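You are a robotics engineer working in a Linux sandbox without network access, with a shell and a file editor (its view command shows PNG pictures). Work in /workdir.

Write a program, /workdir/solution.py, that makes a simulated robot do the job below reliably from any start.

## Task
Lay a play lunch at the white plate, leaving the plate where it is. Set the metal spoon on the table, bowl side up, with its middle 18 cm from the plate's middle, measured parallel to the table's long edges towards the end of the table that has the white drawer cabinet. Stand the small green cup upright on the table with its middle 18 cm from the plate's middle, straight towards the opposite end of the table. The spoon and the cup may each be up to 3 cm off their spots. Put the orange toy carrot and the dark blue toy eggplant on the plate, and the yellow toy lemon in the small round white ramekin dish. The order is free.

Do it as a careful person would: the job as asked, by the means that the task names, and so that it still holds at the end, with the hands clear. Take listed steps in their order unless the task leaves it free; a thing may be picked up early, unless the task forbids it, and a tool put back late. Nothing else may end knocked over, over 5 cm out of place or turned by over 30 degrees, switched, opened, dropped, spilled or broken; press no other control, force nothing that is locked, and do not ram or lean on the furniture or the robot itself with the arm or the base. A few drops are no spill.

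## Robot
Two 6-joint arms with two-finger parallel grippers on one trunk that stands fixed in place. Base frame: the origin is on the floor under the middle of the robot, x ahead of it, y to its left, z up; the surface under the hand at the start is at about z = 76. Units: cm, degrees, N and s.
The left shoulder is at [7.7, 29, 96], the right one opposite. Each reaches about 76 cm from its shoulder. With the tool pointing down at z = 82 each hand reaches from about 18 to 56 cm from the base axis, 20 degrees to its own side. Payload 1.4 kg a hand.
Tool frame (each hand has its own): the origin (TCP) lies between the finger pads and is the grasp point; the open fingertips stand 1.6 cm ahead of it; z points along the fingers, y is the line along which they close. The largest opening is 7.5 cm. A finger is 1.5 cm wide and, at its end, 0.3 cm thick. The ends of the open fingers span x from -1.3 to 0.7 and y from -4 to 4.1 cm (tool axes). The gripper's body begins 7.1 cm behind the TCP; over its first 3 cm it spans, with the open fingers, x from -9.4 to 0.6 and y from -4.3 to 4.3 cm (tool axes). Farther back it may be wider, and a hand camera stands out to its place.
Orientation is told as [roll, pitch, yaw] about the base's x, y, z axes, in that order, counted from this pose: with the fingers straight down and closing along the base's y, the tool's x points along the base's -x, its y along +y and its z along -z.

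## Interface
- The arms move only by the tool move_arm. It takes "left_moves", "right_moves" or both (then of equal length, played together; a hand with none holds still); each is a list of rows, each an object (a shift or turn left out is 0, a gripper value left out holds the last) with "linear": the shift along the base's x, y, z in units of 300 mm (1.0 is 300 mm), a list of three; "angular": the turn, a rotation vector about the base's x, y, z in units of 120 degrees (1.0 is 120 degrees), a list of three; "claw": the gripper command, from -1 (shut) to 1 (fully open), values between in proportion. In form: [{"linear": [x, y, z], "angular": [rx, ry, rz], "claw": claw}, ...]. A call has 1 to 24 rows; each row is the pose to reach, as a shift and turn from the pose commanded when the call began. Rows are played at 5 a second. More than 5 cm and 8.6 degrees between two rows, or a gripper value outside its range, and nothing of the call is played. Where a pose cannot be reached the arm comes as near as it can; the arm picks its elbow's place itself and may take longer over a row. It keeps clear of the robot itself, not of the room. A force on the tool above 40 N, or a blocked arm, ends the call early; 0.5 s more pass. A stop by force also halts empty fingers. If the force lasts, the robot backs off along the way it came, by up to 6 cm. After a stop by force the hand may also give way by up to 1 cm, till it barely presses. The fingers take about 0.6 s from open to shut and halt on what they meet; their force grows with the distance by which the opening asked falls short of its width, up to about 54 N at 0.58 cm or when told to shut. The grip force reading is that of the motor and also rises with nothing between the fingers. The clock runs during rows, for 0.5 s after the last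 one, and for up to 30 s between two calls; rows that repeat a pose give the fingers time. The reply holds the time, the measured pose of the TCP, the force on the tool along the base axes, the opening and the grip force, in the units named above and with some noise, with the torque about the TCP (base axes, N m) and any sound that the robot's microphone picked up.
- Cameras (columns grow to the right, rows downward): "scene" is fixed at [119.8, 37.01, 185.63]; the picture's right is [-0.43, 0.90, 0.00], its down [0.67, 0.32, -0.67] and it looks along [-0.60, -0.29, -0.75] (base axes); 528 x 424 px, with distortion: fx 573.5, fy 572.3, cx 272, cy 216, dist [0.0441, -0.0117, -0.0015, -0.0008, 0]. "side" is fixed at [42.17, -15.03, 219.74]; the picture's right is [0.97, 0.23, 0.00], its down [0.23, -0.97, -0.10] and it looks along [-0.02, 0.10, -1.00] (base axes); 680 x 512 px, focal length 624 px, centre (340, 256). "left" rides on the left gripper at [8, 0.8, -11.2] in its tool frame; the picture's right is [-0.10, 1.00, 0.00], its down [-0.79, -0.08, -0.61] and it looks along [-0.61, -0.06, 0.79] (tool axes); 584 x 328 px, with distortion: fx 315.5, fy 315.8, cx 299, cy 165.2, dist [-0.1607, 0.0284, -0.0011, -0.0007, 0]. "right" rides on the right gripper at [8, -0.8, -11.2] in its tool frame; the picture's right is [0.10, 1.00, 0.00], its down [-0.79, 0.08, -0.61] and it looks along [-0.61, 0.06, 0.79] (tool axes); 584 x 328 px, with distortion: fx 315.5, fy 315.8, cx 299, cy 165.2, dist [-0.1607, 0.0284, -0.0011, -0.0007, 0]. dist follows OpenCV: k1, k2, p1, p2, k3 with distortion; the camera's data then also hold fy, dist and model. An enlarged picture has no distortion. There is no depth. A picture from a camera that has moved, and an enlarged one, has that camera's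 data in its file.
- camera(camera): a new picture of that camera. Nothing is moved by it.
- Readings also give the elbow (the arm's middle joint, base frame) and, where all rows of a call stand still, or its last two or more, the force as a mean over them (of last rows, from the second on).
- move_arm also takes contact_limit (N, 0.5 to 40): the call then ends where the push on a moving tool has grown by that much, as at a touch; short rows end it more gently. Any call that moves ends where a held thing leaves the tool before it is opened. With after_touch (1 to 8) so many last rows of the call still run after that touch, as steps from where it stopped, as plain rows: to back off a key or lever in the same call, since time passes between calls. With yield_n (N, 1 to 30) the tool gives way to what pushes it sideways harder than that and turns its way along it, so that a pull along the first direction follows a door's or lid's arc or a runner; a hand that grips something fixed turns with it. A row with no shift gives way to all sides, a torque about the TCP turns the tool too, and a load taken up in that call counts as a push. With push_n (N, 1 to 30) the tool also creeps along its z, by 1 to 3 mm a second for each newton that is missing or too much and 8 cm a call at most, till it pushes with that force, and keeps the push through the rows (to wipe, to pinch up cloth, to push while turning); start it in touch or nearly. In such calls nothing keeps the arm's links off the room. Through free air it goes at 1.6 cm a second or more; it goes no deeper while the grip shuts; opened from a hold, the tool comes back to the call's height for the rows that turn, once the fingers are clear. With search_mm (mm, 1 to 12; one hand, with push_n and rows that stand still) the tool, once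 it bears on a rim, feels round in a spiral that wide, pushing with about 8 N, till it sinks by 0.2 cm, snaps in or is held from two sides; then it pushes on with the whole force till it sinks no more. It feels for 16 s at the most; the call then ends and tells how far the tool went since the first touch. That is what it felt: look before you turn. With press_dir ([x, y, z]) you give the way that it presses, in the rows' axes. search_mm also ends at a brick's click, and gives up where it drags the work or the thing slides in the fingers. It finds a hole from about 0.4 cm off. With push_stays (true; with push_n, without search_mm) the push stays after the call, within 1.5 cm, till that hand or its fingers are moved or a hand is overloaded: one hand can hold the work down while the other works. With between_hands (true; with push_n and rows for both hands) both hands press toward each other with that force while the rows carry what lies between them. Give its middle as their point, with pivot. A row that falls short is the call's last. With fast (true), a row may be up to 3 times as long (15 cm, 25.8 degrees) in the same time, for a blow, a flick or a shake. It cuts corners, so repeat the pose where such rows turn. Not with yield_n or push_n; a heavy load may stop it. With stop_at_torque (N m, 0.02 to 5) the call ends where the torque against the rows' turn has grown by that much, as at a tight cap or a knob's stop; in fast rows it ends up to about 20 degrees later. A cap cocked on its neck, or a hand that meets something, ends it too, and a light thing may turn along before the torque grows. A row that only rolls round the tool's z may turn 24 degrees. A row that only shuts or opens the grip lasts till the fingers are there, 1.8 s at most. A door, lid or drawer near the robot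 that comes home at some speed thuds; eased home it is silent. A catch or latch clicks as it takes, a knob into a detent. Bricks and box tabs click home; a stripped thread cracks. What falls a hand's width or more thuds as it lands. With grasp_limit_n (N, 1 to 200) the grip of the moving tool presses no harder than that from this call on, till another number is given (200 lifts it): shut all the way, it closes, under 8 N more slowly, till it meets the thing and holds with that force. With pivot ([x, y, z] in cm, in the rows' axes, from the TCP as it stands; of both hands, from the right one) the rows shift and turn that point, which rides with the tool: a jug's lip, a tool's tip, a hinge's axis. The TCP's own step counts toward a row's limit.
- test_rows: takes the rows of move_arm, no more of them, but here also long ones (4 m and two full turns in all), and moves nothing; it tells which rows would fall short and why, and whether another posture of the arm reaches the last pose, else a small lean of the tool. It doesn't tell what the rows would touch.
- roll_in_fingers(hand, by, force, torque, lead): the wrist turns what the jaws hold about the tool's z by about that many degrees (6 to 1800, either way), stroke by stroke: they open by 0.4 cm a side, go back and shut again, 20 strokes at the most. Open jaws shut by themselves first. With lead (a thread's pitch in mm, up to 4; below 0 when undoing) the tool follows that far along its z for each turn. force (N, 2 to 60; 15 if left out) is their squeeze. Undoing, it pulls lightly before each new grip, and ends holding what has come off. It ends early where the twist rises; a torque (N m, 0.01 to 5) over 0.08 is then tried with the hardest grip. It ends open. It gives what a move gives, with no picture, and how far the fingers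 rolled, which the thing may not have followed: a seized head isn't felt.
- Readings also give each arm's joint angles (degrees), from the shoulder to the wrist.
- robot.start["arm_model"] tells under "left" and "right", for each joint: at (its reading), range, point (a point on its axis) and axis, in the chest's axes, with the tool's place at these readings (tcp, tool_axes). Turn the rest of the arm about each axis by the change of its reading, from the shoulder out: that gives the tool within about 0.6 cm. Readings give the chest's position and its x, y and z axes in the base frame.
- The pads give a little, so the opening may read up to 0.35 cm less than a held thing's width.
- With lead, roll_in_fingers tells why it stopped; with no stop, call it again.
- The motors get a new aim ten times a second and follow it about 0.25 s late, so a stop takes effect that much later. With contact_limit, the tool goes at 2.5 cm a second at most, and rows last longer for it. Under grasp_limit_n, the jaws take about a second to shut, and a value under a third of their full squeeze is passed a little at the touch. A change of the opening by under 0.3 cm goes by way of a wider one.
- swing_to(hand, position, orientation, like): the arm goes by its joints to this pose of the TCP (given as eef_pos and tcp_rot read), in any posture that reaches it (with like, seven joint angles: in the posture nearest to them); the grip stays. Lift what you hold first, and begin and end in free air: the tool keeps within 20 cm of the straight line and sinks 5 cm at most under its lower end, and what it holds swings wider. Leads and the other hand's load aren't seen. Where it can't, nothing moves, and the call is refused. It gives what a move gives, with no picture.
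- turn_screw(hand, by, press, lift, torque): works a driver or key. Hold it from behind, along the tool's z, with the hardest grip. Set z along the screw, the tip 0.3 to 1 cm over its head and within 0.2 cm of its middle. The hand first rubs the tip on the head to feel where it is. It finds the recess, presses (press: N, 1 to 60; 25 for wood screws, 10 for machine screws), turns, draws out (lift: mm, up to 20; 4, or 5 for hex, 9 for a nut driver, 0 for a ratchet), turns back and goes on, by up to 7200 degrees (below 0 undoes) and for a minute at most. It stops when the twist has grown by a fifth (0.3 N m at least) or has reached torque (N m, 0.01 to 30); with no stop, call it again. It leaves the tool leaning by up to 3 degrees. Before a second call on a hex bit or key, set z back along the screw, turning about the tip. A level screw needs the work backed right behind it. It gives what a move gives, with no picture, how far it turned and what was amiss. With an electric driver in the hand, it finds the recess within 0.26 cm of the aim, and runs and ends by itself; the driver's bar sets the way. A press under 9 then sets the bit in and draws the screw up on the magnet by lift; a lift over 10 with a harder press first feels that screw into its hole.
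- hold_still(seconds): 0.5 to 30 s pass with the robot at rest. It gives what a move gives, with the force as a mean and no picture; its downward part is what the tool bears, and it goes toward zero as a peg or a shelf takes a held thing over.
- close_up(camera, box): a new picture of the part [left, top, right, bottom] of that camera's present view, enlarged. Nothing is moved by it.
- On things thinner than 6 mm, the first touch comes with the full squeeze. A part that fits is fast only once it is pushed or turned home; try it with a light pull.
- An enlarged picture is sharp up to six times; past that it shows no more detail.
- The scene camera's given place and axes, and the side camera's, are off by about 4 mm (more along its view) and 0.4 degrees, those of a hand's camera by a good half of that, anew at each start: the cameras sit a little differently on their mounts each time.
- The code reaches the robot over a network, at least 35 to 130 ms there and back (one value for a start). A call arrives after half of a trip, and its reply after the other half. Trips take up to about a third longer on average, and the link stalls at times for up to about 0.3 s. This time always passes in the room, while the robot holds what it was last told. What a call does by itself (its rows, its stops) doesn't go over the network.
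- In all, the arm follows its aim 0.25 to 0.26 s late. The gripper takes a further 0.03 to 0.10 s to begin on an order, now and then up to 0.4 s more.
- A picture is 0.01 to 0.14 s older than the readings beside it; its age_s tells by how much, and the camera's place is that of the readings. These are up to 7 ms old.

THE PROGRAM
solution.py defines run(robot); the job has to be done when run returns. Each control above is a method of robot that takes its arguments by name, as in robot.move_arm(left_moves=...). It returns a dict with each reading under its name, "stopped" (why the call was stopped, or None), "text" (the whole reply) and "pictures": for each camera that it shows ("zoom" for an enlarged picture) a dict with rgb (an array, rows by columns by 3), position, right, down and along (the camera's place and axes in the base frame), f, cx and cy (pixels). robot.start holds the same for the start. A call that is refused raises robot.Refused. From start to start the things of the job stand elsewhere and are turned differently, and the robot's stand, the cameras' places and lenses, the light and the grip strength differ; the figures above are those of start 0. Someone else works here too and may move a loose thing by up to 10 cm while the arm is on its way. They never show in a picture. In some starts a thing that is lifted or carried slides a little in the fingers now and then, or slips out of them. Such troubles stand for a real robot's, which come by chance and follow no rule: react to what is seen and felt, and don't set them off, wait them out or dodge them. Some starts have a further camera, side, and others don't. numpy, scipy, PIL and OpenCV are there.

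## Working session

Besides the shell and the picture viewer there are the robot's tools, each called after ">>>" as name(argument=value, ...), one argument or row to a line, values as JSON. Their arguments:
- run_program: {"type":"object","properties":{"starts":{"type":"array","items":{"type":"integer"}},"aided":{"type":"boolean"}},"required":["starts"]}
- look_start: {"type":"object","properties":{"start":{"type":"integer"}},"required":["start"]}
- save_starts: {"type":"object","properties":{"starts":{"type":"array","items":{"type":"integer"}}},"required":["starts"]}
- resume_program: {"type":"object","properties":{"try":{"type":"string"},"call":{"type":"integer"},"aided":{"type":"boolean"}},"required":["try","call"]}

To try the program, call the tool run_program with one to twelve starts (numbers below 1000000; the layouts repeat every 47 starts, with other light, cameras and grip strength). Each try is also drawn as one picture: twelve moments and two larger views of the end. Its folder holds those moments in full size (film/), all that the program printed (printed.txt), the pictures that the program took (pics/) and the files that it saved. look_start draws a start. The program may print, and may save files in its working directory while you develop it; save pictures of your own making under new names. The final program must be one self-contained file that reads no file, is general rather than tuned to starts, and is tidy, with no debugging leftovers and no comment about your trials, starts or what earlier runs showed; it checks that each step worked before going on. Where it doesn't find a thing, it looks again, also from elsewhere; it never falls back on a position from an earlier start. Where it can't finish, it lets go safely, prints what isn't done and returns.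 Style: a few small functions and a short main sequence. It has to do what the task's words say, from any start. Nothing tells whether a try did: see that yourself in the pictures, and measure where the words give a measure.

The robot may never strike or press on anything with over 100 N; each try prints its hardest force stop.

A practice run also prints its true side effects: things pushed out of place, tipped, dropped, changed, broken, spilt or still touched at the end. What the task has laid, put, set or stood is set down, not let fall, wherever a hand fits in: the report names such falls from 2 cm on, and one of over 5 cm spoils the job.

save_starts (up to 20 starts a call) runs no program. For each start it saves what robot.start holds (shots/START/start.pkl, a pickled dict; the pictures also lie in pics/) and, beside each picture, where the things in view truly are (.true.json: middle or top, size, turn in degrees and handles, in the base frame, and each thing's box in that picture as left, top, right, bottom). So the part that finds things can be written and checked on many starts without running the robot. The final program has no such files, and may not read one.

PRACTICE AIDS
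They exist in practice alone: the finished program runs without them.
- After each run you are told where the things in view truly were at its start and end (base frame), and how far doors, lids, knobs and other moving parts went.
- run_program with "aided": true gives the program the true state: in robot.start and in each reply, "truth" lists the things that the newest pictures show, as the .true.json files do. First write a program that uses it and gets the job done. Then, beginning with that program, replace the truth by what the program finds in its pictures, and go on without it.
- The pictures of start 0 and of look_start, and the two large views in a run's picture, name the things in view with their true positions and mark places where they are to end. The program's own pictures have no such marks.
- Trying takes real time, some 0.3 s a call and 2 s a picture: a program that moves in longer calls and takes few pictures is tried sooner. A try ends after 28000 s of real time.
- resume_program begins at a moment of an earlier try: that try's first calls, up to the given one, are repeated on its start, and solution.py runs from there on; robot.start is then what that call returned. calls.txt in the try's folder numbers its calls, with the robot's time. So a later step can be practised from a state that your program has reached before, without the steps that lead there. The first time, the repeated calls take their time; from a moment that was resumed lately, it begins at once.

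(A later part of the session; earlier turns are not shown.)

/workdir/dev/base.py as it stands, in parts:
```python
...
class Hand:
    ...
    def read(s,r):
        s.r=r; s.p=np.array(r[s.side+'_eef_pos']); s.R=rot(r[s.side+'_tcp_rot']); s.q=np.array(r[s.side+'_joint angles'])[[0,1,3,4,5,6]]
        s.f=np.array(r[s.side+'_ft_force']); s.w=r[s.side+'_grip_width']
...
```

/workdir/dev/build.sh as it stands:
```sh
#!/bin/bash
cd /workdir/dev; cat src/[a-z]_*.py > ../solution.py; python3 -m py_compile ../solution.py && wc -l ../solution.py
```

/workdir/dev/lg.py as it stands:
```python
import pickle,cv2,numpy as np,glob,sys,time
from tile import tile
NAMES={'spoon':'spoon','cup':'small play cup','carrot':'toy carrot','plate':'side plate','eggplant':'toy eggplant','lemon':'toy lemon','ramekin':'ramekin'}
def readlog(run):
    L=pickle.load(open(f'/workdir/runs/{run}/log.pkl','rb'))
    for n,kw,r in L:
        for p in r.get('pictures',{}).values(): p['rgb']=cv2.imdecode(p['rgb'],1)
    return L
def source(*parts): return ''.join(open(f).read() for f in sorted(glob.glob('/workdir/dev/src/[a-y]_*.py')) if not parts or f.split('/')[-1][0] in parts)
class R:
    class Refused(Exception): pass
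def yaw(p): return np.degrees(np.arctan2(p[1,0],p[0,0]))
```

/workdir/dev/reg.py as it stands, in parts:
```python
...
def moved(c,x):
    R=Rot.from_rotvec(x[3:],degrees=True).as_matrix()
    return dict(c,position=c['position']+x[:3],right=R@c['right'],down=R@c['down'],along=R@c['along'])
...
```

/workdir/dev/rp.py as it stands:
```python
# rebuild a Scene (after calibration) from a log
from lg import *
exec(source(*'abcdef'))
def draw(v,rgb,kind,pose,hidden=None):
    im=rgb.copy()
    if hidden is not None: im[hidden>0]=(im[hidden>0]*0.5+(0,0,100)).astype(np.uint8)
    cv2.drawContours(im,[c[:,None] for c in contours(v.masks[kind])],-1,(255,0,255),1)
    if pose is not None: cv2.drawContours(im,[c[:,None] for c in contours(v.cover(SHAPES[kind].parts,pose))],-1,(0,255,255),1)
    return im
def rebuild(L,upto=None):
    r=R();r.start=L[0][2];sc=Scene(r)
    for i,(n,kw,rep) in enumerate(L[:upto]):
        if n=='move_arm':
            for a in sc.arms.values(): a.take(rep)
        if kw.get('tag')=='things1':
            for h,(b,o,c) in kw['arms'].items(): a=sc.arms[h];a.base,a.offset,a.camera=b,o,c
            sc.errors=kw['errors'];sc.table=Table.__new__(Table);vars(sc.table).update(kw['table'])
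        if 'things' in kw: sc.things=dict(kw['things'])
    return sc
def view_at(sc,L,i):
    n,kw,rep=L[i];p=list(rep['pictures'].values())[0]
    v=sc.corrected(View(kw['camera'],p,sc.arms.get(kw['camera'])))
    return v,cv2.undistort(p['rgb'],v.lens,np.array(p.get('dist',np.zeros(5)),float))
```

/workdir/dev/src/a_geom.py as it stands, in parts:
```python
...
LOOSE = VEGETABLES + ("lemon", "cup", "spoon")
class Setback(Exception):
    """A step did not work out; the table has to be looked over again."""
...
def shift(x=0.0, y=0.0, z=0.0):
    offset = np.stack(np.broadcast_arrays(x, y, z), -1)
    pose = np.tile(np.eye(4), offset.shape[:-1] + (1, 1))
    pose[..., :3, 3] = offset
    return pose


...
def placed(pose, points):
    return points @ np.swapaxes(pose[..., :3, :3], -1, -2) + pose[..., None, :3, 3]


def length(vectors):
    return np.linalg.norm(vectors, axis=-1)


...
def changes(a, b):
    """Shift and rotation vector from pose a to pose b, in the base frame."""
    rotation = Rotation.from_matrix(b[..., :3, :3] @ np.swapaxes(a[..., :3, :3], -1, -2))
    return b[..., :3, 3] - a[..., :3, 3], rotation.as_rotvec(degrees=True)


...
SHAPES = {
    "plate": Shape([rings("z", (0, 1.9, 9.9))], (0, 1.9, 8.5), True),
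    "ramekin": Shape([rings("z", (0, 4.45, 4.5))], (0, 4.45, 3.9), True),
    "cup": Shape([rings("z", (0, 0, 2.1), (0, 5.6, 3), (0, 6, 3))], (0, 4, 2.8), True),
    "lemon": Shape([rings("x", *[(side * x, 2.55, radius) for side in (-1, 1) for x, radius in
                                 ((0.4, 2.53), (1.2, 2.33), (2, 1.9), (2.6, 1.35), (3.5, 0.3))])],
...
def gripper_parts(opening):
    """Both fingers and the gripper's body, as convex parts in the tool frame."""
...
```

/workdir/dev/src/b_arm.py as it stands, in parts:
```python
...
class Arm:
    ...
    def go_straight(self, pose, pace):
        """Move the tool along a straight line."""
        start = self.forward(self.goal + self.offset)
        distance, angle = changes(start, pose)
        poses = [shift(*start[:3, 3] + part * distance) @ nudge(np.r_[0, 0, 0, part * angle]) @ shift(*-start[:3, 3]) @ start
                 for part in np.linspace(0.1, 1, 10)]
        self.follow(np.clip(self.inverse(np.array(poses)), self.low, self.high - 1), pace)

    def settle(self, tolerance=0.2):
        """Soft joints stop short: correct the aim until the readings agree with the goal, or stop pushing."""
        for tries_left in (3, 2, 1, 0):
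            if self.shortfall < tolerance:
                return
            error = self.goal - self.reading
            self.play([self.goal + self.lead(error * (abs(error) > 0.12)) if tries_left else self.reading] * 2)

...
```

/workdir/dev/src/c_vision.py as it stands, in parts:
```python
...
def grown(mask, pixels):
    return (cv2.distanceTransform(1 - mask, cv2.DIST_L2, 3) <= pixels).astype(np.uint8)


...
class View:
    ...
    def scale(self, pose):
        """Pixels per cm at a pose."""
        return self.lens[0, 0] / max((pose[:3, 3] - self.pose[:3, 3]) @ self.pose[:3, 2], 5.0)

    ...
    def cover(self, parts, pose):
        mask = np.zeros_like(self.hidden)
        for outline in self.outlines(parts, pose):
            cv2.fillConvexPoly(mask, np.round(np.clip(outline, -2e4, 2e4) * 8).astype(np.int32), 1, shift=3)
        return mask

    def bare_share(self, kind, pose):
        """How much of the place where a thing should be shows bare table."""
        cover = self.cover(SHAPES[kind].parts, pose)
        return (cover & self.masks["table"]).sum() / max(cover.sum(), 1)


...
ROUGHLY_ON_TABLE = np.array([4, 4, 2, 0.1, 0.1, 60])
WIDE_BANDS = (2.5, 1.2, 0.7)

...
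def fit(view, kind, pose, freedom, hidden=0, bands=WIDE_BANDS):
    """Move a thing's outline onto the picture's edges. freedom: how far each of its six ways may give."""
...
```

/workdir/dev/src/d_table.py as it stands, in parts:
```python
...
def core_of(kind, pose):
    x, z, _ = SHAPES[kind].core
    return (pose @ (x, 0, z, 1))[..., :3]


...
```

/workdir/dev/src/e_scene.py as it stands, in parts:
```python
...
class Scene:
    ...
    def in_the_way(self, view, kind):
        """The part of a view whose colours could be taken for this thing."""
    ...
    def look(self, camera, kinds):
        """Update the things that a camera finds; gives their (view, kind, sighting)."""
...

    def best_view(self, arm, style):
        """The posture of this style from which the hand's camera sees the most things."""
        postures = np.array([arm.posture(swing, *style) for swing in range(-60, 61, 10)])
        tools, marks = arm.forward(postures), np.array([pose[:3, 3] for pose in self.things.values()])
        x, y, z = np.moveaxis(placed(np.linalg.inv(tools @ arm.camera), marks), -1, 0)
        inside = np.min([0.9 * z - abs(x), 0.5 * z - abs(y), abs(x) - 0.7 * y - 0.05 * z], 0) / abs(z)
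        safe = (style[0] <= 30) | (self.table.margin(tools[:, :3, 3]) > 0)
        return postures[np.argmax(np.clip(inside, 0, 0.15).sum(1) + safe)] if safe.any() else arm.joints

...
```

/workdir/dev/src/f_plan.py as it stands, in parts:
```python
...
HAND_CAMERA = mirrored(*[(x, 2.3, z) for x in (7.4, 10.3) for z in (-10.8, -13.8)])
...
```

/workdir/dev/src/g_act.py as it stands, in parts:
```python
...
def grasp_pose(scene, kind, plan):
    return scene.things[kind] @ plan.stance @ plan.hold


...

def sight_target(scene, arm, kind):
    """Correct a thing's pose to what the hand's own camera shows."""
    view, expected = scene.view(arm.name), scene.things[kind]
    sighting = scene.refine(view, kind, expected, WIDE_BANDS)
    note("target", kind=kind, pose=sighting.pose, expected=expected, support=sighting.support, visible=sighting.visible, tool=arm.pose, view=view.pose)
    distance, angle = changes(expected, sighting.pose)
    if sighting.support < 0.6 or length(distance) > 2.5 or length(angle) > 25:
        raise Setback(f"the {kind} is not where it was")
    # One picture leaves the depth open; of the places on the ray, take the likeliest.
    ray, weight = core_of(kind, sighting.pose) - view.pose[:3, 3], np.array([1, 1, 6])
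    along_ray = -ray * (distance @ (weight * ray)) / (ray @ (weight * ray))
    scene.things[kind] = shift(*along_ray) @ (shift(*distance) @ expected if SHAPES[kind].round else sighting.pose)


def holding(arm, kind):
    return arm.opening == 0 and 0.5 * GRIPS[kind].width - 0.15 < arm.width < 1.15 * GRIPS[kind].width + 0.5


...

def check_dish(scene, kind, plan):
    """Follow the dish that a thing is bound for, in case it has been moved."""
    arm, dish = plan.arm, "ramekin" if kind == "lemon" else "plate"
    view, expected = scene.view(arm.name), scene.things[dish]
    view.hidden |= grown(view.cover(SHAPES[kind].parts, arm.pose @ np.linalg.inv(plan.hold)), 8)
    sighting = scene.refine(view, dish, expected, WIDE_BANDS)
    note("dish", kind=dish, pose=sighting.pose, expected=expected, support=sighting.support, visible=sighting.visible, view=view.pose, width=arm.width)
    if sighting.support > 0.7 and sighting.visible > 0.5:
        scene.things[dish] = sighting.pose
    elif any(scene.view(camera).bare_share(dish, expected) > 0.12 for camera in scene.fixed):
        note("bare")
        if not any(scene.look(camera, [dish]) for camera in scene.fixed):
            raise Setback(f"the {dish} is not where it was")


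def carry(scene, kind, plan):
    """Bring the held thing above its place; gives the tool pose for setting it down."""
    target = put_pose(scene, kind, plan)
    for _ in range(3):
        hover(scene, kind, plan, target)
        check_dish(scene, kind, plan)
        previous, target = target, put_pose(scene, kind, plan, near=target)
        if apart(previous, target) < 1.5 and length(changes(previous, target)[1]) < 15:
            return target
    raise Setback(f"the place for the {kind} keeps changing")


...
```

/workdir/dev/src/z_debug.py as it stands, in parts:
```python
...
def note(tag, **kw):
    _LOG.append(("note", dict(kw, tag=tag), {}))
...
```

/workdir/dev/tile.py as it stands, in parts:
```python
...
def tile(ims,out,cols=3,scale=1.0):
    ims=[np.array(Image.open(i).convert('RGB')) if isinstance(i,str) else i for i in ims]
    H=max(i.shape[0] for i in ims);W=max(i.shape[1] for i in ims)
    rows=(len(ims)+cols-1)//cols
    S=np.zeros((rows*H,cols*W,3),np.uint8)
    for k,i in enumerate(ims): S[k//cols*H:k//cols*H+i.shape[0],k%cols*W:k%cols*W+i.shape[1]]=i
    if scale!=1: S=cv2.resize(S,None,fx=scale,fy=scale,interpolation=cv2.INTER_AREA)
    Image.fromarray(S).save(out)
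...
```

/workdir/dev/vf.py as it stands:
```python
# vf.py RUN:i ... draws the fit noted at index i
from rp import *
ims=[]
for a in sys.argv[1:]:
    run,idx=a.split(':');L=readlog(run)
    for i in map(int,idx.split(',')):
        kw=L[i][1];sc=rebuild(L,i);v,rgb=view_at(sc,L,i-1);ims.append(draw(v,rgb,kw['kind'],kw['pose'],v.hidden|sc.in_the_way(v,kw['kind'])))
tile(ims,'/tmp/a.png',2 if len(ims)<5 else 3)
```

View /tmp/a.png

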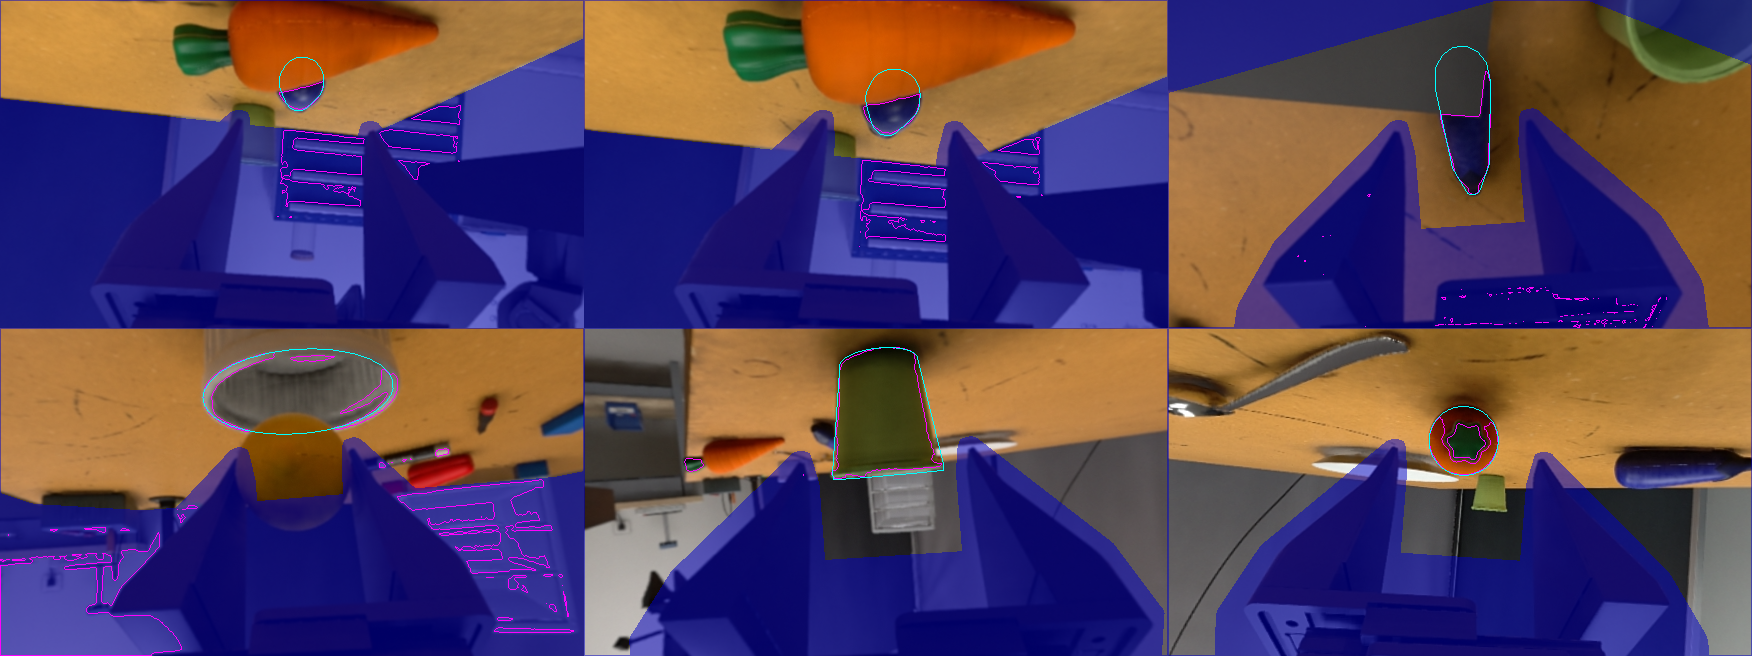

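```bash
cd /workdir/dev; cat > ed.py <<'EOF'
def sub(f,a,b,n=1):
    f='/workdir/dev/src/'+f;s=open(f).read();assert a in s,(f,a);open(f,'w').write(s.replace(a,b,n))
def between(f,a,b,new):
    f='/workdir/dev/src/'+f;s=open(f).read();i=s.index(a);j=s.index(b,i) if b else len(s);open(f,'w').write(s[:i]+new+s[j:])
EOF
python3 - <<'EOF'
from ed import *
sub('c_vision.py','WIDE_BANDS = ','NEARLY_ON_TABLE = np.array([2, 2, 0.2, 0.1, 0.1, 60])\nWIDE_BANDS = ')
sub('e_scene.py','''    def best_view(''','''    def sight(self, view, kind):
        """A thing's pose as a hand's camera shows it from close by; None if it is not about where it was."""
        expected, hidden = self.things[kind], self.in_the_way(view, kind)
        for other in set(LOOSE) & set(self.things):
            if view.scale(expected) < view.scale(self.things[other]) < view.lens[0, 0] / 5:
                hidden = hidden | view.cover(SHAPES[other].parts, self.things[other])
        sighting = fit(view, kind, expected, NEARLY_ON_TABLE, hidden)
        note("target", kind=kind, pose=sighting.pose, expected=expected, support=sighting.support, visible=sighting.visible, view=view.pose)
        distance, angle = changes(expected, sighting.pose)
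        pose = shift(*distance) @ expected if SHAPES[kind].round else sighting.pose
        if sighting.support < 0.5 or sighting.visible < 0.3 or length(distance) > 3 or length(changes(expected, pose)[1]) > 30:
            return None
        # One picture leaves the depth open: of the places on the ray, take the likeliest.
        ray, weight = core_of(kind, pose) - view.pose[:3, 3], np.array([1, 1, 3])
        return shift(*-ray * (distance @ (weight * ray)) / (ray @ (weight * ray))) @ pose

    def best_view(''')
between('g_act.py','def sight_target(','def holding(','')
sub('g_act.py','''        sight_target(scene, arm, kind)
        arm.go_straight(grasp_pose(scene, kind, plan) @ shift(z=-back), pace=1.2)
        arm.settle()
    note("reach", kind=kind, error=(arm.pose - grasp_pose(scene, kind, plan))[:3, 3].round(2))
''','''        pose = scene.sight(scene.view(arm.name), kind)
        if pose is None:
            raise Setback(f"the {kind} is not where it was")
        arm.go_straight(pose @ plan.stance @ plan.hold @ shift(z=-back), pace=1.2)
        arm.settle()
    note("reach", kind=kind, error=(arm.pose - pose @ plan.stance @ plan.hold)[:3, 3].round(2))
''')
between('g_act.py','def check_dish(','def carry(','''def check_dish(scene, kind, plan):
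    """Follow the dish that a thing is bound for, in case it has been moved."""
    arm, dish = plan.arm, "ramekin" if kind == "lemon" else "plate"
    note("carried", kind=kind, view=scene.view(arm.name) and None, width=arm.width)
    if dish == "ramekin":
        view = scene.view(arm.name)
        view.hidden |= grown(view.cover(SHAPES[kind].parts, arm.pose @ np.linalg.inv(plan.hold)), 8)
        if (pose := scene.sight(view, dish)) is not None:
            scene.things[dish] = pose
            return
    if any(scene.view(camera).bare_share(dish, scene.things[dish]) > 0.12 for camera in scene.fixed):
        note("bare")
        if not any(scene.look(camera, [dish]) for camera in scene.fixed):
            raise Setback(f"the {dish} is not where it was")


''')
EOF
./build.sh
```

```text
1146 ../solution.py
```

>>> run_program(
  starts=[7,8,14,15,16,17,18,19,21,22,33,67],
  aided=true,
)

```text
start 7: the program ran to its end; ended at 274 s after 216 calls; force stops 0; side effects: none; picture: runs/011_start7/film.png
truly, at the start (base frame, cm): spoon middle [38.2, -12.1, 76.9], turned -30.0 degrees; work table top [85.0, -20.0, 76.0], turned -90.0 degrees; small play cup middle [49.8, 24.5, 79.0], turned -76.0 degrees; toy carrot middle [34.5, 5.8, 78.0], turned 16.0 degrees; side plate middle [63.0, 5.7, 77.0], turned -90.0 degrees; toy eggplant middle [36.1, 24.1, 77.6], turned -21.0 degrees; toy lemon middle [39.1, -28.2, 78.5], turned 104.0 degrees; ramekin middle [52.9, -31.2, 78.3], turned -176.0 degrees
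truly, at the end (base frame, cm): spoon middle [62.5, -11.8, 76.9], turned 10.0 degrees; work table top [85.0, -20.0, 76.0], turned -90.0 degrees; small play cup middle [63.1, 23.0, 79.0], turned -85.0 degrees; toy carrot middle [63.0, 8.2, 78.6], turned -10.0 degrees; side plate middle [63.0, 5.7, 77.0], turned -90.0 degrees; toy eggplant middle [60.6, 2.1, 78.2], turned -9.0 degrees; toy lemon middle [52.8, -31.2, 79.3], turned -168.0 degrees; ramekin middle [52.9, -31.2, 78.3], turned -176.0 degrees; recorder power switch middle [32.9, -82.9, 82.4], turned to -11.0 degrees (shut -11.0, open 11.0); memory stick middle [38.9, -82.9, 83.9], turned -90.0 degrees
truly, parts that move: recorder power switch turns from -11 (shut) to 11 (open) degrees: -11 at the start, -11 to -11 on the way, -11 at the end
The lunch is laid.
real 479 cpu 77 calls 265

start 8: the program ran to its end; ended at 250 s after 208 calls; force stops 0; side effects: none; picture: runs/011_start8/film.png
truly, at the start (base frame, cm): spoon middle [47.3, -16.3, 76.9], turned -30.0 degrees; work table top [85.0, -25.0, 76.0], turned -90.0 degrees; small play cup middle [35.2, 33.7, 79.0], turned 122.0 degrees; toy carrot middle [34.4, 7.1, 78.0], turned 52.0 degrees; side plate middle [64.4, 14.0, 77.0], turned -90.0 degrees; toy eggplant middle [47.4, 20.6, 77.6], turned 162.0 degrees; toy lemon middle [35.6, -40.5, 78.5], turned 70.0 degrees; ramekin middle [59.2, -39.1, 78.3], turned 54.0 degrees; recorder power switch middle [32.9, -87.9, 82.4], turned to -11.0 degrees (shut -11.0, open 11.0); memory stick middle [38.9, -87.9, 83.9], turned -90.0 degrees
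truly, at the end (base frame, cm): spoon middle [64.3, -4.4, 76.9], turned -21.0 degrees; work table top [85.0, -25.0, 76.0], turned -90.0 degrees; small play cup middle [64.3, 31.7, 79.0], turned 109.0 degrees; toy carrot middle [64.3, 16.7, 78.6], turned 170.0 degrees; side plate middle [64.4, 14.0, 77.0], turned -90.0 degrees; toy eggplant middle [64.3, 10.4, 78.2], turned 179.0 degrees; toy lemon middle [59.1, -38.9, 79.3], turned -171.0 degrees; ramekin middle [59.1, -39.1, 78.3], turned 53.0 degrees; recorder power switch middle [32.9, -87.9, 82.4], turned to -11.0 degrees (shut -11.0, open 11.0)
truly, parts that move: recorder power switch turns from -11 (shut) to 11 (open) degrees: -11 at the start, -11 to -11 on the way, -11 at the end
The lunch is laid.
real 438 cpu 70 calls 257

start 14: the program ran to its end; ended at 280 s after 223 calls; force stops 0; side effects: none; picture: runs/011_start14/film.png
truly, at the start (base frame, cm): spoon middle [39.8, -7.1, 76.9], turned -30.0 degrees; work table top [90.0, -20.0, 76.0], turned -90.0 degrees; small play cup middle [44.4, 35.8, 79.0], turned 101.0 degrees; toy carrot middle [33.8, 9.4, 78.0], turned 61.0 degrees; side plate middle [70.3, 18.4, 77.0], turned -90.0 degrees; toy eggplant middle [44.2, 25.9, 77.6], turned -164.0 degrees; toy lemon middle [40.7, -22.7, 78.5], turned -28.0 degrees; ramekin middle [54.5, -37.2, 78.3], turned -62.0 degrees
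truly, at the end (base frame, cm): spoon middle [70.0, 0.3, 76.9], turned -21.0 degrees; work table top [90.0, -20.0, 76.0], turned -90.0 degrees; small play cup middle [70.4, 36.0, 79.0], turned 108.0 degrees; toy carrot middle [69.9, 20.7, 78.6], turned 177.0 degrees; side plate middle [70.3, 18.4, 77.0], turned -90.0 degrees; toy eggplant middle [70.5, 14.8, 78.2], turned -171.0 degrees; toy lemon middle [54.3, -37.3, 79.3], turned -79.0 degrees; ramekin middle [54.4, -37.2, 78.3], turned -61.0 degrees; recorder power switch middle [37.9, -82.9, 82.4], turned to -11.0 degrees (shut -11.0, open 11.0); memory stick middle [43.9, -82.9, 83.9], turned -90.0 degrees
truly, parts that move: recorder power switch turns from -11 (shut) to 11 (open) degrees: -11 at the start, -11 to -11 on the way, -11 at the end
The lunch is laid.
real 482 cpu 66 calls 272

start 15: the program ran to its end; ended at 249 s after 203 calls; force stops 0; side effects: none; picture: runs/011_start15/film.png
truly, at the start (base frame, cm): spoon middle [29.1, -14.0, 76.9], turned -30.0 degrees; work table top [80.0, -25.0, 76.0], turned -90.0 degrees; small play cup middle [43.1, 29.2, 79.0], turned -110.0 degrees; toy carrot middle [31.0, 8.4, 78.0], turned 77.0 degrees; side plate middle [54.5, 13.8, 77.0], turned -90.0 degrees; toy eggplant middle [25.4, 25.6, 77.6], turned 10.0 degrees; toy lemon middle [24.2, -37.0, 78.5], turned -66.0 degrees; ramekin middle [57.0, -36.7, 78.3], turned 84.0 degrees; recorder power switch middle [27.9, -87.9, 82.4], turned to -11.0 degrees (shut -11.0, open 11.0); memory stick middle [33.9, -87.9, 83.9], turned -90.0 degrees
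truly, at the end (base frame, cm): spoon middle [54.1, -4.3, 76.9], turned 20.0 degrees; work table top [80.0, -25.0, 76.0], turned -90.0 degrees; small play cup middle [54.1, 31.7, 79.0], turned -105.0 degrees; toy carrot middle [53.0, 17.1, 78.6], turned 171.0 degrees; side plate middle [54.5, 13.8, 77.0], turned -90.0 degrees; toy eggplant middle [51.2, 12.1, 78.2], turned -31.0 degrees; toy lemon middle [56.8, -37.0, 79.3], turned -49.0 degrees; ramekin middle [56.9, -36.7, 78.3], turned 85.0 degrees; recorder power switch middle [27.9, -87.9, 82.4], turned to -11.0 degrees (shut -11.0, open 11.0); memory stick middle [33.9, -87.9, 83.9], turned -90.0 degrees
truly, parts that move: recorder power switch turns from -11 (shut) to 11 (open) degrees: -11 at the start, -11 to -11 on the way, -11 at the end
The lunch is laid.
real 459 cpu 74 calls 252

start 16: the program ran to its end; ended at 237 s after 194 calls; force stops 0; side effects: none; picture: runs/011_start16/film.png
truly, at the start (base frame, cm): spoon middle [44.3, -16.8, 76.9], turned -30.0 degrees; work table top [85.0, -25.0, 76.0], turned -90.0 degrees; small play cup middle [40.8, 32.7, 79.0], turned -117.0 degrees; toy carrot middle [37.0, 0.3, 78.0], turned -74.0 degrees; side plate middle [56.6, 5.4, 77.0], turned -90.0 degrees; toy eggplant middle [45.1, 20.8, 77.6], turned 178.0 degrees; toy lemon middle [27.6, -36.9, 78.5], turned 43.0 degrees; ramekin middle [51.2, -38.2, 78.3], turned 61.0 degrees
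truly, at the end (base frame, cm): spoon middle [56.2, -11.9, 76.9], turned -1.0 degrees; work table top [85.0, -25.0, 76.0], turned -90.0 degrees; small play cup middle [56.4, 23.3, 79.0], turned -136.0 degrees; toy carrot middle [54.8, 3.0, 78.6], turned -41.0 degrees; side plate middle [56.6, 5.4, 77.0], turned -90.0 degrees; toy eggplant middle [58.3, 8.2, 78.2], turned 160.0 degrees; toy lemon middle [51.1, -37.6, 79.3], turned 8.0 degrees; ramekin middle [51.1, -38.0, 78.3], turned 60.0 degrees; recorder power switch middle [32.9, -87.9, 82.4], turned to -11.0 degrees (shut -11.0, open 11.0)
truly, parts that move: recorder power switch turns from -11 (shut) to 11 (open) degrees: -11 at the start, -11 to -11 on the way, -11 at the end
The lunch is laid.
real 430 cpu 60 calls 243

start 17: the program ran to its end; ended at 256 s after 207 calls; force stops 0; side effects: none; picture: runs/011_start17/film.png
truly, at the start (base frame, cm): spoon middle [32.5, -16.1, 76.9], turned -30.0 degrees; work table top [85.0, -25.0, 76.0], turned -90.0 degrees; small play cup middle [51.4, 26.3, 79.0], turned 97.0 degrees; toy carrot middle [38.7, 3.6, 78.0], turned -161.0 degrees; side plate middle [67.0, -6.0, 77.0], turned -90.0 degrees; toy eggplant middle [48.1, 14.9, 77.6], turned 99.0 degrees; toy lemon middle [34.2, -36.1, 78.5], turned -98.0 degrees; ramekin middle [46.4, -30.2, 78.3], turned 165.0 degrees
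truly, at the end (base frame, cm): spoon middle [64.7, -23.9, 76.9], turned 0.0 degrees; work table top [85.0, -25.0, 76.0], turned -90.0 degrees; small play cup middle [67.2, 11.4, 79.0], turned 82.0 degrees; toy carrot middle [65.7, -9.2, 78.6], turned -171.0 degrees; side plate middle [67.0, -6.0, 77.0], turned -90.0 degrees; toy eggplant middle [66.4, -3.0, 78.2], turned 162.0 degrees; toy lemon middle [46.3, -30.3, 79.3], turned -11.0 degrees; ramekin middle [46.4, -30.2, 78.3], turned 165.0 degrees
truly, parts that move: recorder power switch turns from -11 (shut) to 11 (open) degrees: -11 at the start, -11 to -11 on the way, -11 at the end
The lunch is laid.
real 443 cpu 65 calls 256

start 18: the program ran to its end; ended at 253 s after 198 calls; force stops 0; side effects: none; picture: runs/011_start18/film.png
truly, at the start (base frame, cm): spoon middle [43.1, -8.5, 76.9], turned -30.0 degrees; work table top [85.0, -25.0, 76.0], turned -90.0 degrees; small play cup middle [45.8, 32.8, 79.0], turned -168.0 degrees; toy carrot middle [33.8, 5.2, 78.0], turned -116.0 degrees; side plate middle [68.5, 6.7, 77.0], turned -90.0 degrees; toy eggplant middle [30.6, 24.5, 77.6], turned -59.0 degrees; toy lemon middle [42.8, -25.4, 78.5], turned -153.0 degrees; ramekin middle [47.0, -39.7, 78.3], turned 109.0 degrees
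truly, at the end (base frame, cm): spoon middle [68.0, -11.6, 76.9], turned 9.0 degrees; work table top [85.0, -25.0, 76.0], turned -90.0 degrees; small play cup middle [68.1, 24.9, 79.0], turned -168.0 degrees; toy carrot middle [64.2, 7.8, 78.6], turned -133.0 degrees; side plate middle [68.5, 6.7, 77.0], turned -90.0 degrees; toy eggplant middle [69.6, 3.9, 78.2], turned -1.0 degrees; toy lemon middle [46.9, -39.9, 79.3], turned 140.0 degrees; ramekin middle [47.0, -39.7, 78.3], turned 109.0 degrees; recorder power switch middle [32.9, -87.9, 82.4], turned to -11.0 degrees (shut -11.0, open 11.0)
truly, parts that move: recorder power switch turns from -11 (shut) to 11 (open) degrees: -11 at the start, -11 to -11 on the way, -11 at the end
The lunch is laid.
real 475 cpu 78 calls 247

start 19: the program ran to its end; ended at 266 s after 219 calls; force stops 0; side effects: none; picture: runs/011_start19/film.png
truly, at the start (base frame, cm): spoon middle [41.6, -8.9, 76.9], turned -30.0 degrees; work table top [90.0, -30.0, 76.0], turned -90.0 degrees; small play cup middle [54.0, 18.7, 79.0], turned -159.0 degrees; toy carrot middle [44.9, 5.2, 78.0], turned 167.0 degrees; side plate middle [67.3, 0.4, 77.0], turned -90.0 degrees; toy eggplant middle [35.1, 15.0, 77.6], turned -64.0 degrees; toy lemon middle [43.6, -39.3, 78.5], turned -27.0 degrees; ramekin middle [62.0, -45.3, 78.3], turned -87.0 degrees
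truly, at the end (base frame, cm): spoon middle [67.4, -17.7, 76.9], turned 9.0 degrees; work table top [90.0, -30.0, 76.0], turned -90.0 degrees; small play cup middle [67.1, 18.1, 79.0], turned -157.0 degrees; toy carrot middle [64.1, -1.6, 78.6], turned 152.0 degrees; side plate middle [67.3, 0.4, 77.0], turned -90.0 degrees; toy eggplant middle [66.8, 4.1, 78.2], turned -30.0 degrees; toy lemon middle [62.0, -45.4, 79.3], turned 3.0 degrees; ramekin middle [62.0, -45.3, 78.3], turned -87.0 degrees
The lunch is laid.
real 442 cpu 61 calls 268

start 21: the program ran to its end; ended at 246 s after 209 calls; force stops 0; side effects: none; picture: runs/011_start21/film.png
truly, at the start (base frame, cm): spoon middle [27.6, -10.2, 76.9], turned -30.0 degrees; work table top [80.0, -20.0, 76.0], turned -90.0 degrees; small play cup middle [49.8, 36.4, 79.0], turned -64.0 degrees; toy carrot middle [32.6, 17.5, 78.0], turned 173.0 degrees; side plate middle [57.2, 18.8, 77.0], turned -90.0 degrees; toy eggplant middle [23.7, 25.2, 77.6], turned -171.0 degrees; toy lemon middle [38.7, -30.1, 78.5], turned -64.0 degrees; ramekin middle [49.8, -35.0, 78.3], turned 98.0 degrees
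truly, at the end (base frame, cm): spoon middle [55.2, 1.5, 76.9], turned -20.0 degrees; work table top [80.0, -20.0, 76.0], turned -90.0 degrees; small play cup middle [56.9, 36.7, 79.0], turned -65.0 degrees; toy carrot middle [57.0, 21.8, 78.6], turned -179.0 degrees; side plate middle [57.2, 18.8, 77.0], turned -90.0 degrees; toy eggplant middle [58.0, 15.4, 78.2], turned 51.0 degrees; toy lemon middle [49.6, -35.2, 79.3], turned -58.0 degrees; ramekin middle [49.6, -35.1, 78.3], turned 99.0 degrees; recorder power switch middle [27.9, -82.9, 82.4], turned to -11.0 degrees (shut -11.0, open 11.0)
truly, parts that move: recorder power switch turns from -11 (shut) to 11 (open) degrees: -11 at the start, -11 to -11 on the way, -11 at the end; tilt lock knob turns from 0 (shut) to 90 (open) degrees: 0 at the start, 0 to 0 on the way, 0 at the end; camera pan head turns from 0 (shut) to 35 (open) degrees: -0 at the start, -0 to -0 on the way, -0 at the end
The lunch is laid.
real 445 cpu 68 calls 258

start 22: the program ran to its end; ended at 359 s after 296 calls; force stops 0; side effects: none; picture: runs/011_start22/film.png
truly, at the start (base frame, cm): spoon middle [33.5, -4.7, 76.9], turned -30.0 degrees; work table top [85.0, -25.0, 76.0], turned -90.0 degrees; small play cup middle [52.5, 35.2, 79.0], turned 164.0 degrees; toy carrot middle [29.9, 8.8, 78.0], turned 156.0 degrees; side plate middle [71.0, 1.3, 77.0], turned -90.0 degrees; toy eggplant middle [30.0, 28.0, 77.6], turned 155.0 degrees; toy lemon middle [41.0, -34.0, 78.5], turned 165.0 degrees; ramekin middle [57.8, -44.3, 78.3], turned 111.0 degrees
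truly, at the end (base frame, cm): spoon middle [70.1, -16.7, 76.9], turned 13.0 degrees; work table top [85.0, -25.0, 76.0], turned -90.0 degrees; small play cup middle [71.0, 19.6, 79.0], turned 143.0 degrees; toy carrot middle [67.5, -0.2, 78.6], turned 147.0 degrees; side plate middle [71.0, 1.3, 77.0], turned -90.0 degrees; toy eggplant middle [69.4, 5.0, 78.2], turned 151.0 degrees; toy lemon middle [57.6, -44.6, 79.3], turned 172.0 degrees; ramekin middle [57.7, -44.4, 78.3], turned 113.0 degrees; recorder power switch middle [32.9, -87.9, 82.4], turned to -11.0 degrees (shut -11.0, open 11.0)
truly, parts that move: recorder power switch turns from -11 (shut) to 11 (open) degrees: -11 at the start, -11 to -11 on the way, -11 at the end
Setback: the spoon is not where it was
The lunch is laid.
real 582 cpu 98 calls 368

start 33: the program ran to its end; ended at 305 s after 246 calls; force stops 1, the hardest at 40 N; side effects: none; picture: runs/011_start33/film.png
truly, at the start (base frame, cm): spoon middle [32.6, -24.9, 76.9], turned -30.0 degrees; work table top [85.0, -30.0, 76.0], turned -90.0 degrees; small play cup middle [44.0, 17.9, 79.0], turned 86.0 degrees; toy carrot middle [34.0, 8.2, 78.0], turned 100.0 degrees; side plate middle [69.5, -6.3, 77.0], turned -90.0 degrees; toy eggplant middle [34.5, 25.5, 77.6], turned -118.0 degrees; toy lemon middle [37.9, -46.5, 78.5], turned -56.0 degrees; ramekin middle [58.6, -42.9, 78.3], turned -2.0 degrees
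truly, at the end (base frame, cm): spoon middle [68.6, -24.4, 76.9], turned 0.0 degrees; work table top [85.0, -30.0, 76.0], turned -90.0 degrees; small play cup middle [69.3, 11.4, 79.0], turned 85.0 degrees; toy carrot middle [69.8, -9.3, 78.6], turned 10.0 degrees; side plate middle [69.5, -6.3, 77.0], turned -90.0 degrees; toy eggplant middle [68.7, -3.0, 78.2], turned -163.0 degrees; toy lemon middle [59.0, -43.1, 79.3], turned 10.0 degrees; ramekin middle [58.6, -43.0, 78.3], turned -1.0 degrees
Setback: the spoon is not where it was
Setback: the right arm stopped early (stopped in row 4 (right hand): the force on the tool passed its limit at 40 N (the readings are from after the stop); the commanded pose is now the measured one)
The lunch is laid.
real 509 cpu 83 calls 305

start 67: the program ran to its end; ended at 387 s after 308 calls; force stops 0; side effects: none; picture: runs/011_start67/film.png
truly, at the start (base frame, cm): spoon middle [50.1, -17.9, 76.9], turned -30.0 degrees; work table top [90.0, -25.0, 76.0], turned -90.0 degrees; small play cup middle [38.3, 26.9, 79.0], turned -138.0 degrees; toy carrot middle [34.4, 0.5, 78.0], turned -161.0 degrees; side plate middle [75.5, -2.4, 77.0], turned -90.0 degrees; toy eggplant middle [43.3, 9.7, 77.6], turned -38.0 degrees; toy lemon middle [39.4, -30.2, 78.5], turned 122.0 degrees; ramekin middle [52.1, -33.6, 78.3], turned -108.0 degrees; recorder power switch middle [37.9, -87.9, 82.4], turned to -11.0 degrees (shut -11.0, open 11.0)
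truly, at the end (base frame, cm): spoon middle [75.4, -20.0, 76.9], turned 9.0 degrees; work table top [90.0, -25.0, 76.0], turned -90.0 degrees; small play cup middle [75.2, 15.4, 79.0], turned -96.0 degrees; toy carrot middle [72.6, -0.3, 78.6], turned -151.0 degrees; side plate middle [75.5, -2.4, 77.0], turned -90.0 degrees; toy eggplant middle [73.0, -5.4, 78.2], turned -159.0 degrees; toy lemon middle [52.1, -33.8, 79.3], turned -180.0 degrees; ramekin middle [52.1, -33.7, 78.3], turned -108.0 degrees
truly, parts that move: recorder power switch turns from -11 (shut) to 11 (open) degrees: -11 at the start, -11 to -11 on the way, -11 at the end
Setback: the right arm stopped early (stopped in row 9 (right hand): the held thing left the tool; the commanded pose is now the measured one)
The lunch is laid.
real 637 cpu 112 calls 383
```

```bash
cd /workdir/dev; python3 sh.py 011_start33 | grep -B7 -A4 "force on the tool p" | cut -c1-190|head -30; python3 sh.py 011_start67 | grep -B6 -A5 "STOP" | cut -c1-170;  python3 sh.py 011_start17 | tail -10 | cut -c1-170; python3 sh.py 011_start21 | tail -10 | cut -c1-170
```

```text
224 236.0    target spoon at [ 32.66 -24.82  76.08] d [-0.23  0.08  0.08] rot [-0. -0.  0.] sup 1.00 vis 0.88 w  true [32.6, -24.9, 76.9]
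227 237.7    target spoon at [ 33.48 -24.3   76.  ] d [ 0.59  0.59 -0.  ] rot [ 0. -0. 58.] sup 0.10 vis 0.69 w  true [38.4, -30.9, 76.9]
228 237.7 setback {'text': 'the spoon is not where it was'}
239 242.3 look scene missing []
241 242.3 PLAN spoon right tilt 44 
244 251.9    target spoon at [ 38.43 -30.59  76.02] d [-0.23  0.26  0.02] rot [-0. -0.  0.] sup 1.00 vis 0.91 w  true [38.4, -30.9, 76.9]
247 253.5    target spoon at [ 38.34 -30.74  76.  ] d [-0.32  0.11 -0.  ] rot [-0. -0.  0.] sup 1.00 vis 0.88 w  true [38.4, -30.9, 76.9]
248 255.6   STOP/SOUND stopped in row 4 (right hand): the force on the tool passed its limit at 40 N (the readings are from after the stop); the commanded pose is now the measured one []
249 255.6 setback {'text': 'the right arm stopped early (stopped in row 4 (right hand): the force on the tool passed i'}
260 260.0 look scene missing []
262 260.0 PLAN spoon right tilt 30 
265 270.0    target spoon at [ 38.38 -30.63  76.04] d [-0.3   0.24  0.04] rot [-0. -0.  1.] sup 1.00 vis 0.91 w  true [38.4, -30.9, 76.9]
268 271.4    target spoon at [ 38.32 -30.65  76.09] d [-0.36  0.21  0.09] rot [-0. -0.  0.] sup 0.99 vis 0.87 w  true [38.4, -30.9, 76.9]
135 142.5 PLAN spoon right tilt 50 
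138 156.3    target spoon at [ 49.03 -18.12  75.97] d [ 0.06  0.07 -0.03] rot [0. 0. 1.] sup 0.99 vis 0.91 w  true [50.1, -17.9, 76.9]
144 160.9    target spoon at [ 48.76 -18.03  76.11] d [-0.21  0.17  0.11] rot [-0. -0.  0.] sup 0.99 vis 0.95 w  true [50.1, -17.9, 76.9]
146 162.5 reach {'kind': 'spoon', 'error': array([-0.12,  0.03,  0.06])}
148 164.7    grip w 0.77 tool [ 47.21 -16.96  77.68] short 0.20
151 165.8 lifted {'kind': 'spoon', 'view': None, 'dz': np.float64(2.06)}
152 168.5   STOP/SOUND stopped in row 9 (right hand): the held thing left the tool; the commanded pose is now the measured one []
153 168.5 setback {'text': 'the right arm stopped early (stopped in row 9 (right hand): the held thing left the tool; '}
165 175.7 look scene missing []
167 175.7 PLAN carrot right tilt 10 relay
170 191.8    target carrot at [33.45  0.39 76.21] d [ 0.16 -0.1   0.21] rot [0. 0. 1.] sup 0.92 vis 1.00 w  true [34.4, 0.5, 78.0]
176 196.3    target carrot at [33.53  0.41 76.23] d [ 0.23 -0.08  0.23] rot [0. 0. 1.] sup 0.93 vis 1.00 w  true [34.4, 0.5, 78.0]
215 213.6 look scene missing []
217 213.6 PLAN spoon right tilt 20 
220 223.5    target spoon at [ 31.96 -16.36  76.09] d [-0.19  0.12  0.09] rot [-0. -0.  1.] sup 1.00 vis 0.89 w  true [32.5, -16.1, 76.9]
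224 226.2    target spoon at [ 32.2  -16.43  76.12] d [0.05 0.05 0.12] rot [-0. -0.  0.] sup 1.00 vis 0.92 w  true [32.5, -16.1, 76.9]
226 228.1 reach {'kind': 'spoon', 'error': array([-0.08, -0.03,  0.15])}
228 230.1    grip w 0.76 tool [ 30.31 -15.69  77.72] short 0.31
231 231.1 lifted {'kind': 'spoon', 'view': None, 'dz': np.float64(1.9)}
235 236.0 carried {'kind': 'spoon', 'view': None, 'width': 0.76}
243 243.0    put [ 64.87 -24.16  76.43] short 0.19 true [64.7, -23.9, 76.9]
255 250.7 look scene missing []
207 191.8 look scene missing []
209 191.8 PLAN spoon left tilt 10 
212 204.0    target spoon at [ 26.99 -10.64  76.16] d [ 0.25 -0.34  0.16] rot [-0. -0.  0.] sup 1.00 vis 0.94 w  true [27.6, -10.2, 76.9]
217 207.7    target spoon at [ 26.98 -10.77  76.19] d [ 0.24 -0.46  0.19] rot [ 0. -0.  0.] sup 1.00 vis 0.90 w  true [27.6, -10.2, 76.9]
221 211.4 reach {'kind': 'spoon', 'error': array([-0.06, -0.04,  0.17])}
223 213.6    grip w 0.73 tool [25.38 -9.9  78.05] short 0.20
226 214.6 lifted {'kind': 'spoon', 'view': None, 'dz': np.float64(2.0)}
232 221.0 carried {'kind': 'spoon', 'view': None, 'width': 0.73}
245 231.7    put [55.17  1.14 76.68] short 0.23 true [55.2, 1.5, 77.1]
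257 240.3 look scene missing []
```

```bash
cd /workdir/dev; python3 - <<'EOF'
from rp import *
np.set_printoptions(precision=2,suppress=True,linewidth=200)
L=readlog('011_start33')
for i in range(242,253):
    n,kw,r=L[i]
    if n=='move_arm':
        sc=rebuild(L,i+1);a=sc.arms['right']
        print(i,r['time_s'],'F',r['right_ft_force'],'q',a.reading,'tcp',a.pose[:3,3],'low finger %.2f'%placed(a.pose,gripper_parts(a.width)[0])[:,2].min(),'cam %.2f'%placed(a.pose,HAND_CAMERA)[:,2].min(), [(np.array(x['linear'])*30).round(1).tolist() for x in kw['right_moves']][-4:])
print(L[248][2]['text'][-900:])
EOF
python3 vf.py 011_start33:247,268; ls ../runs/011_start33/film
```

```text
242 251.9 F [-0.5, -1.1, 3.5] q [ 22.7  -7.3 155.2   1.3 125.5  44.2] tcp [ 32.81 -26.75  83.18] low finger 81.62 cam 83.76 [[11.1, 14.0, -11.6], [11.2, 17.2, -13.7], [10.6, 20.2, -15.9], [9.8, 22.9, -17.7]]
245 253.5 F [-4.5, -0.6, 1.6] q [ 17.9   2.1 156.4 -11.8 123.1  38.9] tcp [ 34.33 -28.09  80.49] low finger 78.91 cam 81.10 [[-0.1, -0.4, -0.9], [0.5, -0.8, -1.7], [1.4, -0.8, -1.8], [2.1, -1.1, -2.4]]
248 255.6 F [-0.7, -0.2, 0.3] q [ 12.8  14.  154.7 -24.7 120.2  34. ] tcp [ 36.65 -29.5   77.66] low finger 76.09 cam 78.27 [[0.6, -0.4, -0.7], [1.2, -0.8, -1.5], [1.8, -1.3, -2.2], [2.5, -1.7, -3.0]]
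250 257.2 F [-0.2, -0.2, -4.2] q [ 12.8  -2.1 150.   -3.7 120.2  34. ] tcp [ 36.64 -29.5   83.68] low finger 82.11 cam 84.32 [[0.3, 0.1, 2.3], [0.2, 0.1, 3.6], [0.2, 0.1, 5.0], [0.2, 0.0, 6.3]]
251 260.0 F [-0.1, 1.6, -3.4] q [-49.4  -4.2 101.7  71.5  91.1  -1.4] tcp [ 22.73 -48.94 100.66] low finger 98.98 cam 109.62 [[-7.1, -17.5, 11.9], [-9.5, -18.9, 14.0], [-12.4, -19.9, 15.9], [-14.2, -20.3, 16.7]]
9, 48.66, 101.47]
left_tcp_rot: [0.8, -9.3, 49.6]
left_ft_force: [-0.8, -0.1, 0.2]
left_moment: [0.0, 0.0, -0.01]
left_grip_width: 7.46
left_finger_force: 0.2
left_joint angles: [-49.5, -4.8, 0.0, 100.4, 75.1, 90.9, 0.0]
left_elbow: [5.87, 30.03, 122.38]
right_eef_pos: [36.3, -29.48, 77.98]
right_tcp_rot: [-0.7, -45.6, -30.9]
right_ft_force: [-0.7, -0.2, 0.3]
right_moment: [0.0, 0.0, 0.02]
right_grip_width: 3.63
right_finger_force: 0.0
right_joint angles: [12.8, 14.0, 0.0, 154.7, -24.7, 120.2, 34.0]
right_elbow: [14.52, -28.0, 121.76]
right joints allow a turn about the tool's z of: [80.0, -160.0]
chest position: [0.01, 0.0, 96.0]
chest axes: [[1.0, 0.0, 0.0], [0.0, 1.0, 0.0], [0.0, 0.0, 1.0]]
stops so far: 1, the hardest at 40 N
stopped in row 4 (right hand): the force on the tool passed its limit at 40 N (the readings are from after the stop); the commanded pose is now the measured one
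00_0s.png
01_13s.png
02_33s.png
03_74s.png
04_94s.png
05_120s.png
06_137s.png
07_172s.png
08_210s.png
09_242s.png
10_274s.png
11_305s.png
```

```bash
cd /workdir/dev; cat > sl.py <<'EOF'
# slides: compare the held thing's mask after lifting and after carrying
from rp import *
out=[]
for run in sys.argv[1:]:
    L=readlog(run);o=[]
    for i,(n,kw,r) in enumerate(L):
        if kw.get('tag')=='plan': plan=kw
        if kw.get('tag')=='lifted': a=i
        if kw.get('tag')=='carried' and a:
            P=[list(L[j-1][2]['pictures'].values())[0]['rgb'] for j in (a,i)]
            k=kw['kind'];sc=rebuild(L,a);arm=sc.arms[plan['arm']];v,_=view_at(sc,L,a-1);exp=arm.pose@np.linalg.inv(plan['hold'])
            zone=grown(v.cover(SHAPES[k].parts,exp),25)&(1-v.hidden);sc2=rebuild(L,i);v2,_=view_at(sc2,L,i-1)
            m=[x.masks[k]&zone for x in (v,v2)];iou=(m[0]&m[1]).sum()/max((m[0]|m[1]).sum(),1)
            o.append(f'{k[:3]} {iou:.2f}');out.append((iou,run,k,P));a=None
    print(run[4:],*o)
out=[x for x in out if x[2]!='spoon'];out.sort(key=lambda x:x[0])
ims=[]
for iou,run,k,P in out[:10]:
    for p in P: im=p[:290,150:450].copy();cv2.putText(im,run[4:],(4,16),0,0.55,(0,255,0),2);ims.append(im)
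tile(ims,'/tmp/b.png',4)
EOF
python3 sl.py 011_start{7,8,14,15,16,17,18,19,21,22,33,67}
```

```text
start7 car 0.88 egg 0.85 lem 0.89 cup 0.98 spo 0.93
start8 car 0.63 egg 0.94 lem 0.94 cup 0.99 spo 0.85
start14 car 0.74 egg 0.94 lem 0.91 cup 0.98 spo 0.84
start15 car 0.89 egg 0.78 lem 0.94 cup 0.96 spo 0.89
start16 car 0.91 egg 0.95 lem 0.92 cup 0.91 spo 0.94
start17 car 0.84 egg 0.84 lem 0.91 cup 0.99 spo 0.93
start18 car 0.75 lem 0.95 cup 0.97 spo 0.91 egg 0.77
start19 car 0.71 egg 0.74 lem 0.93 cup 0.99 spo 0.92
start21 car 0.90 egg 0.78 lem 0.83 cup 0.93 spo 0.95
start22 lem 0.92 cup 0.92 car 0.90 car 0.71 egg 0.94 egg 0.85 spo 0.93
start33 car 0.70 egg 0.91 lem 0.80 cup 0.95 spo 0.94
start67 lem 0.89 cup 0.95 car 0.91 car 0.77 spo 0.94 egg 0.90 egg 0.83
```

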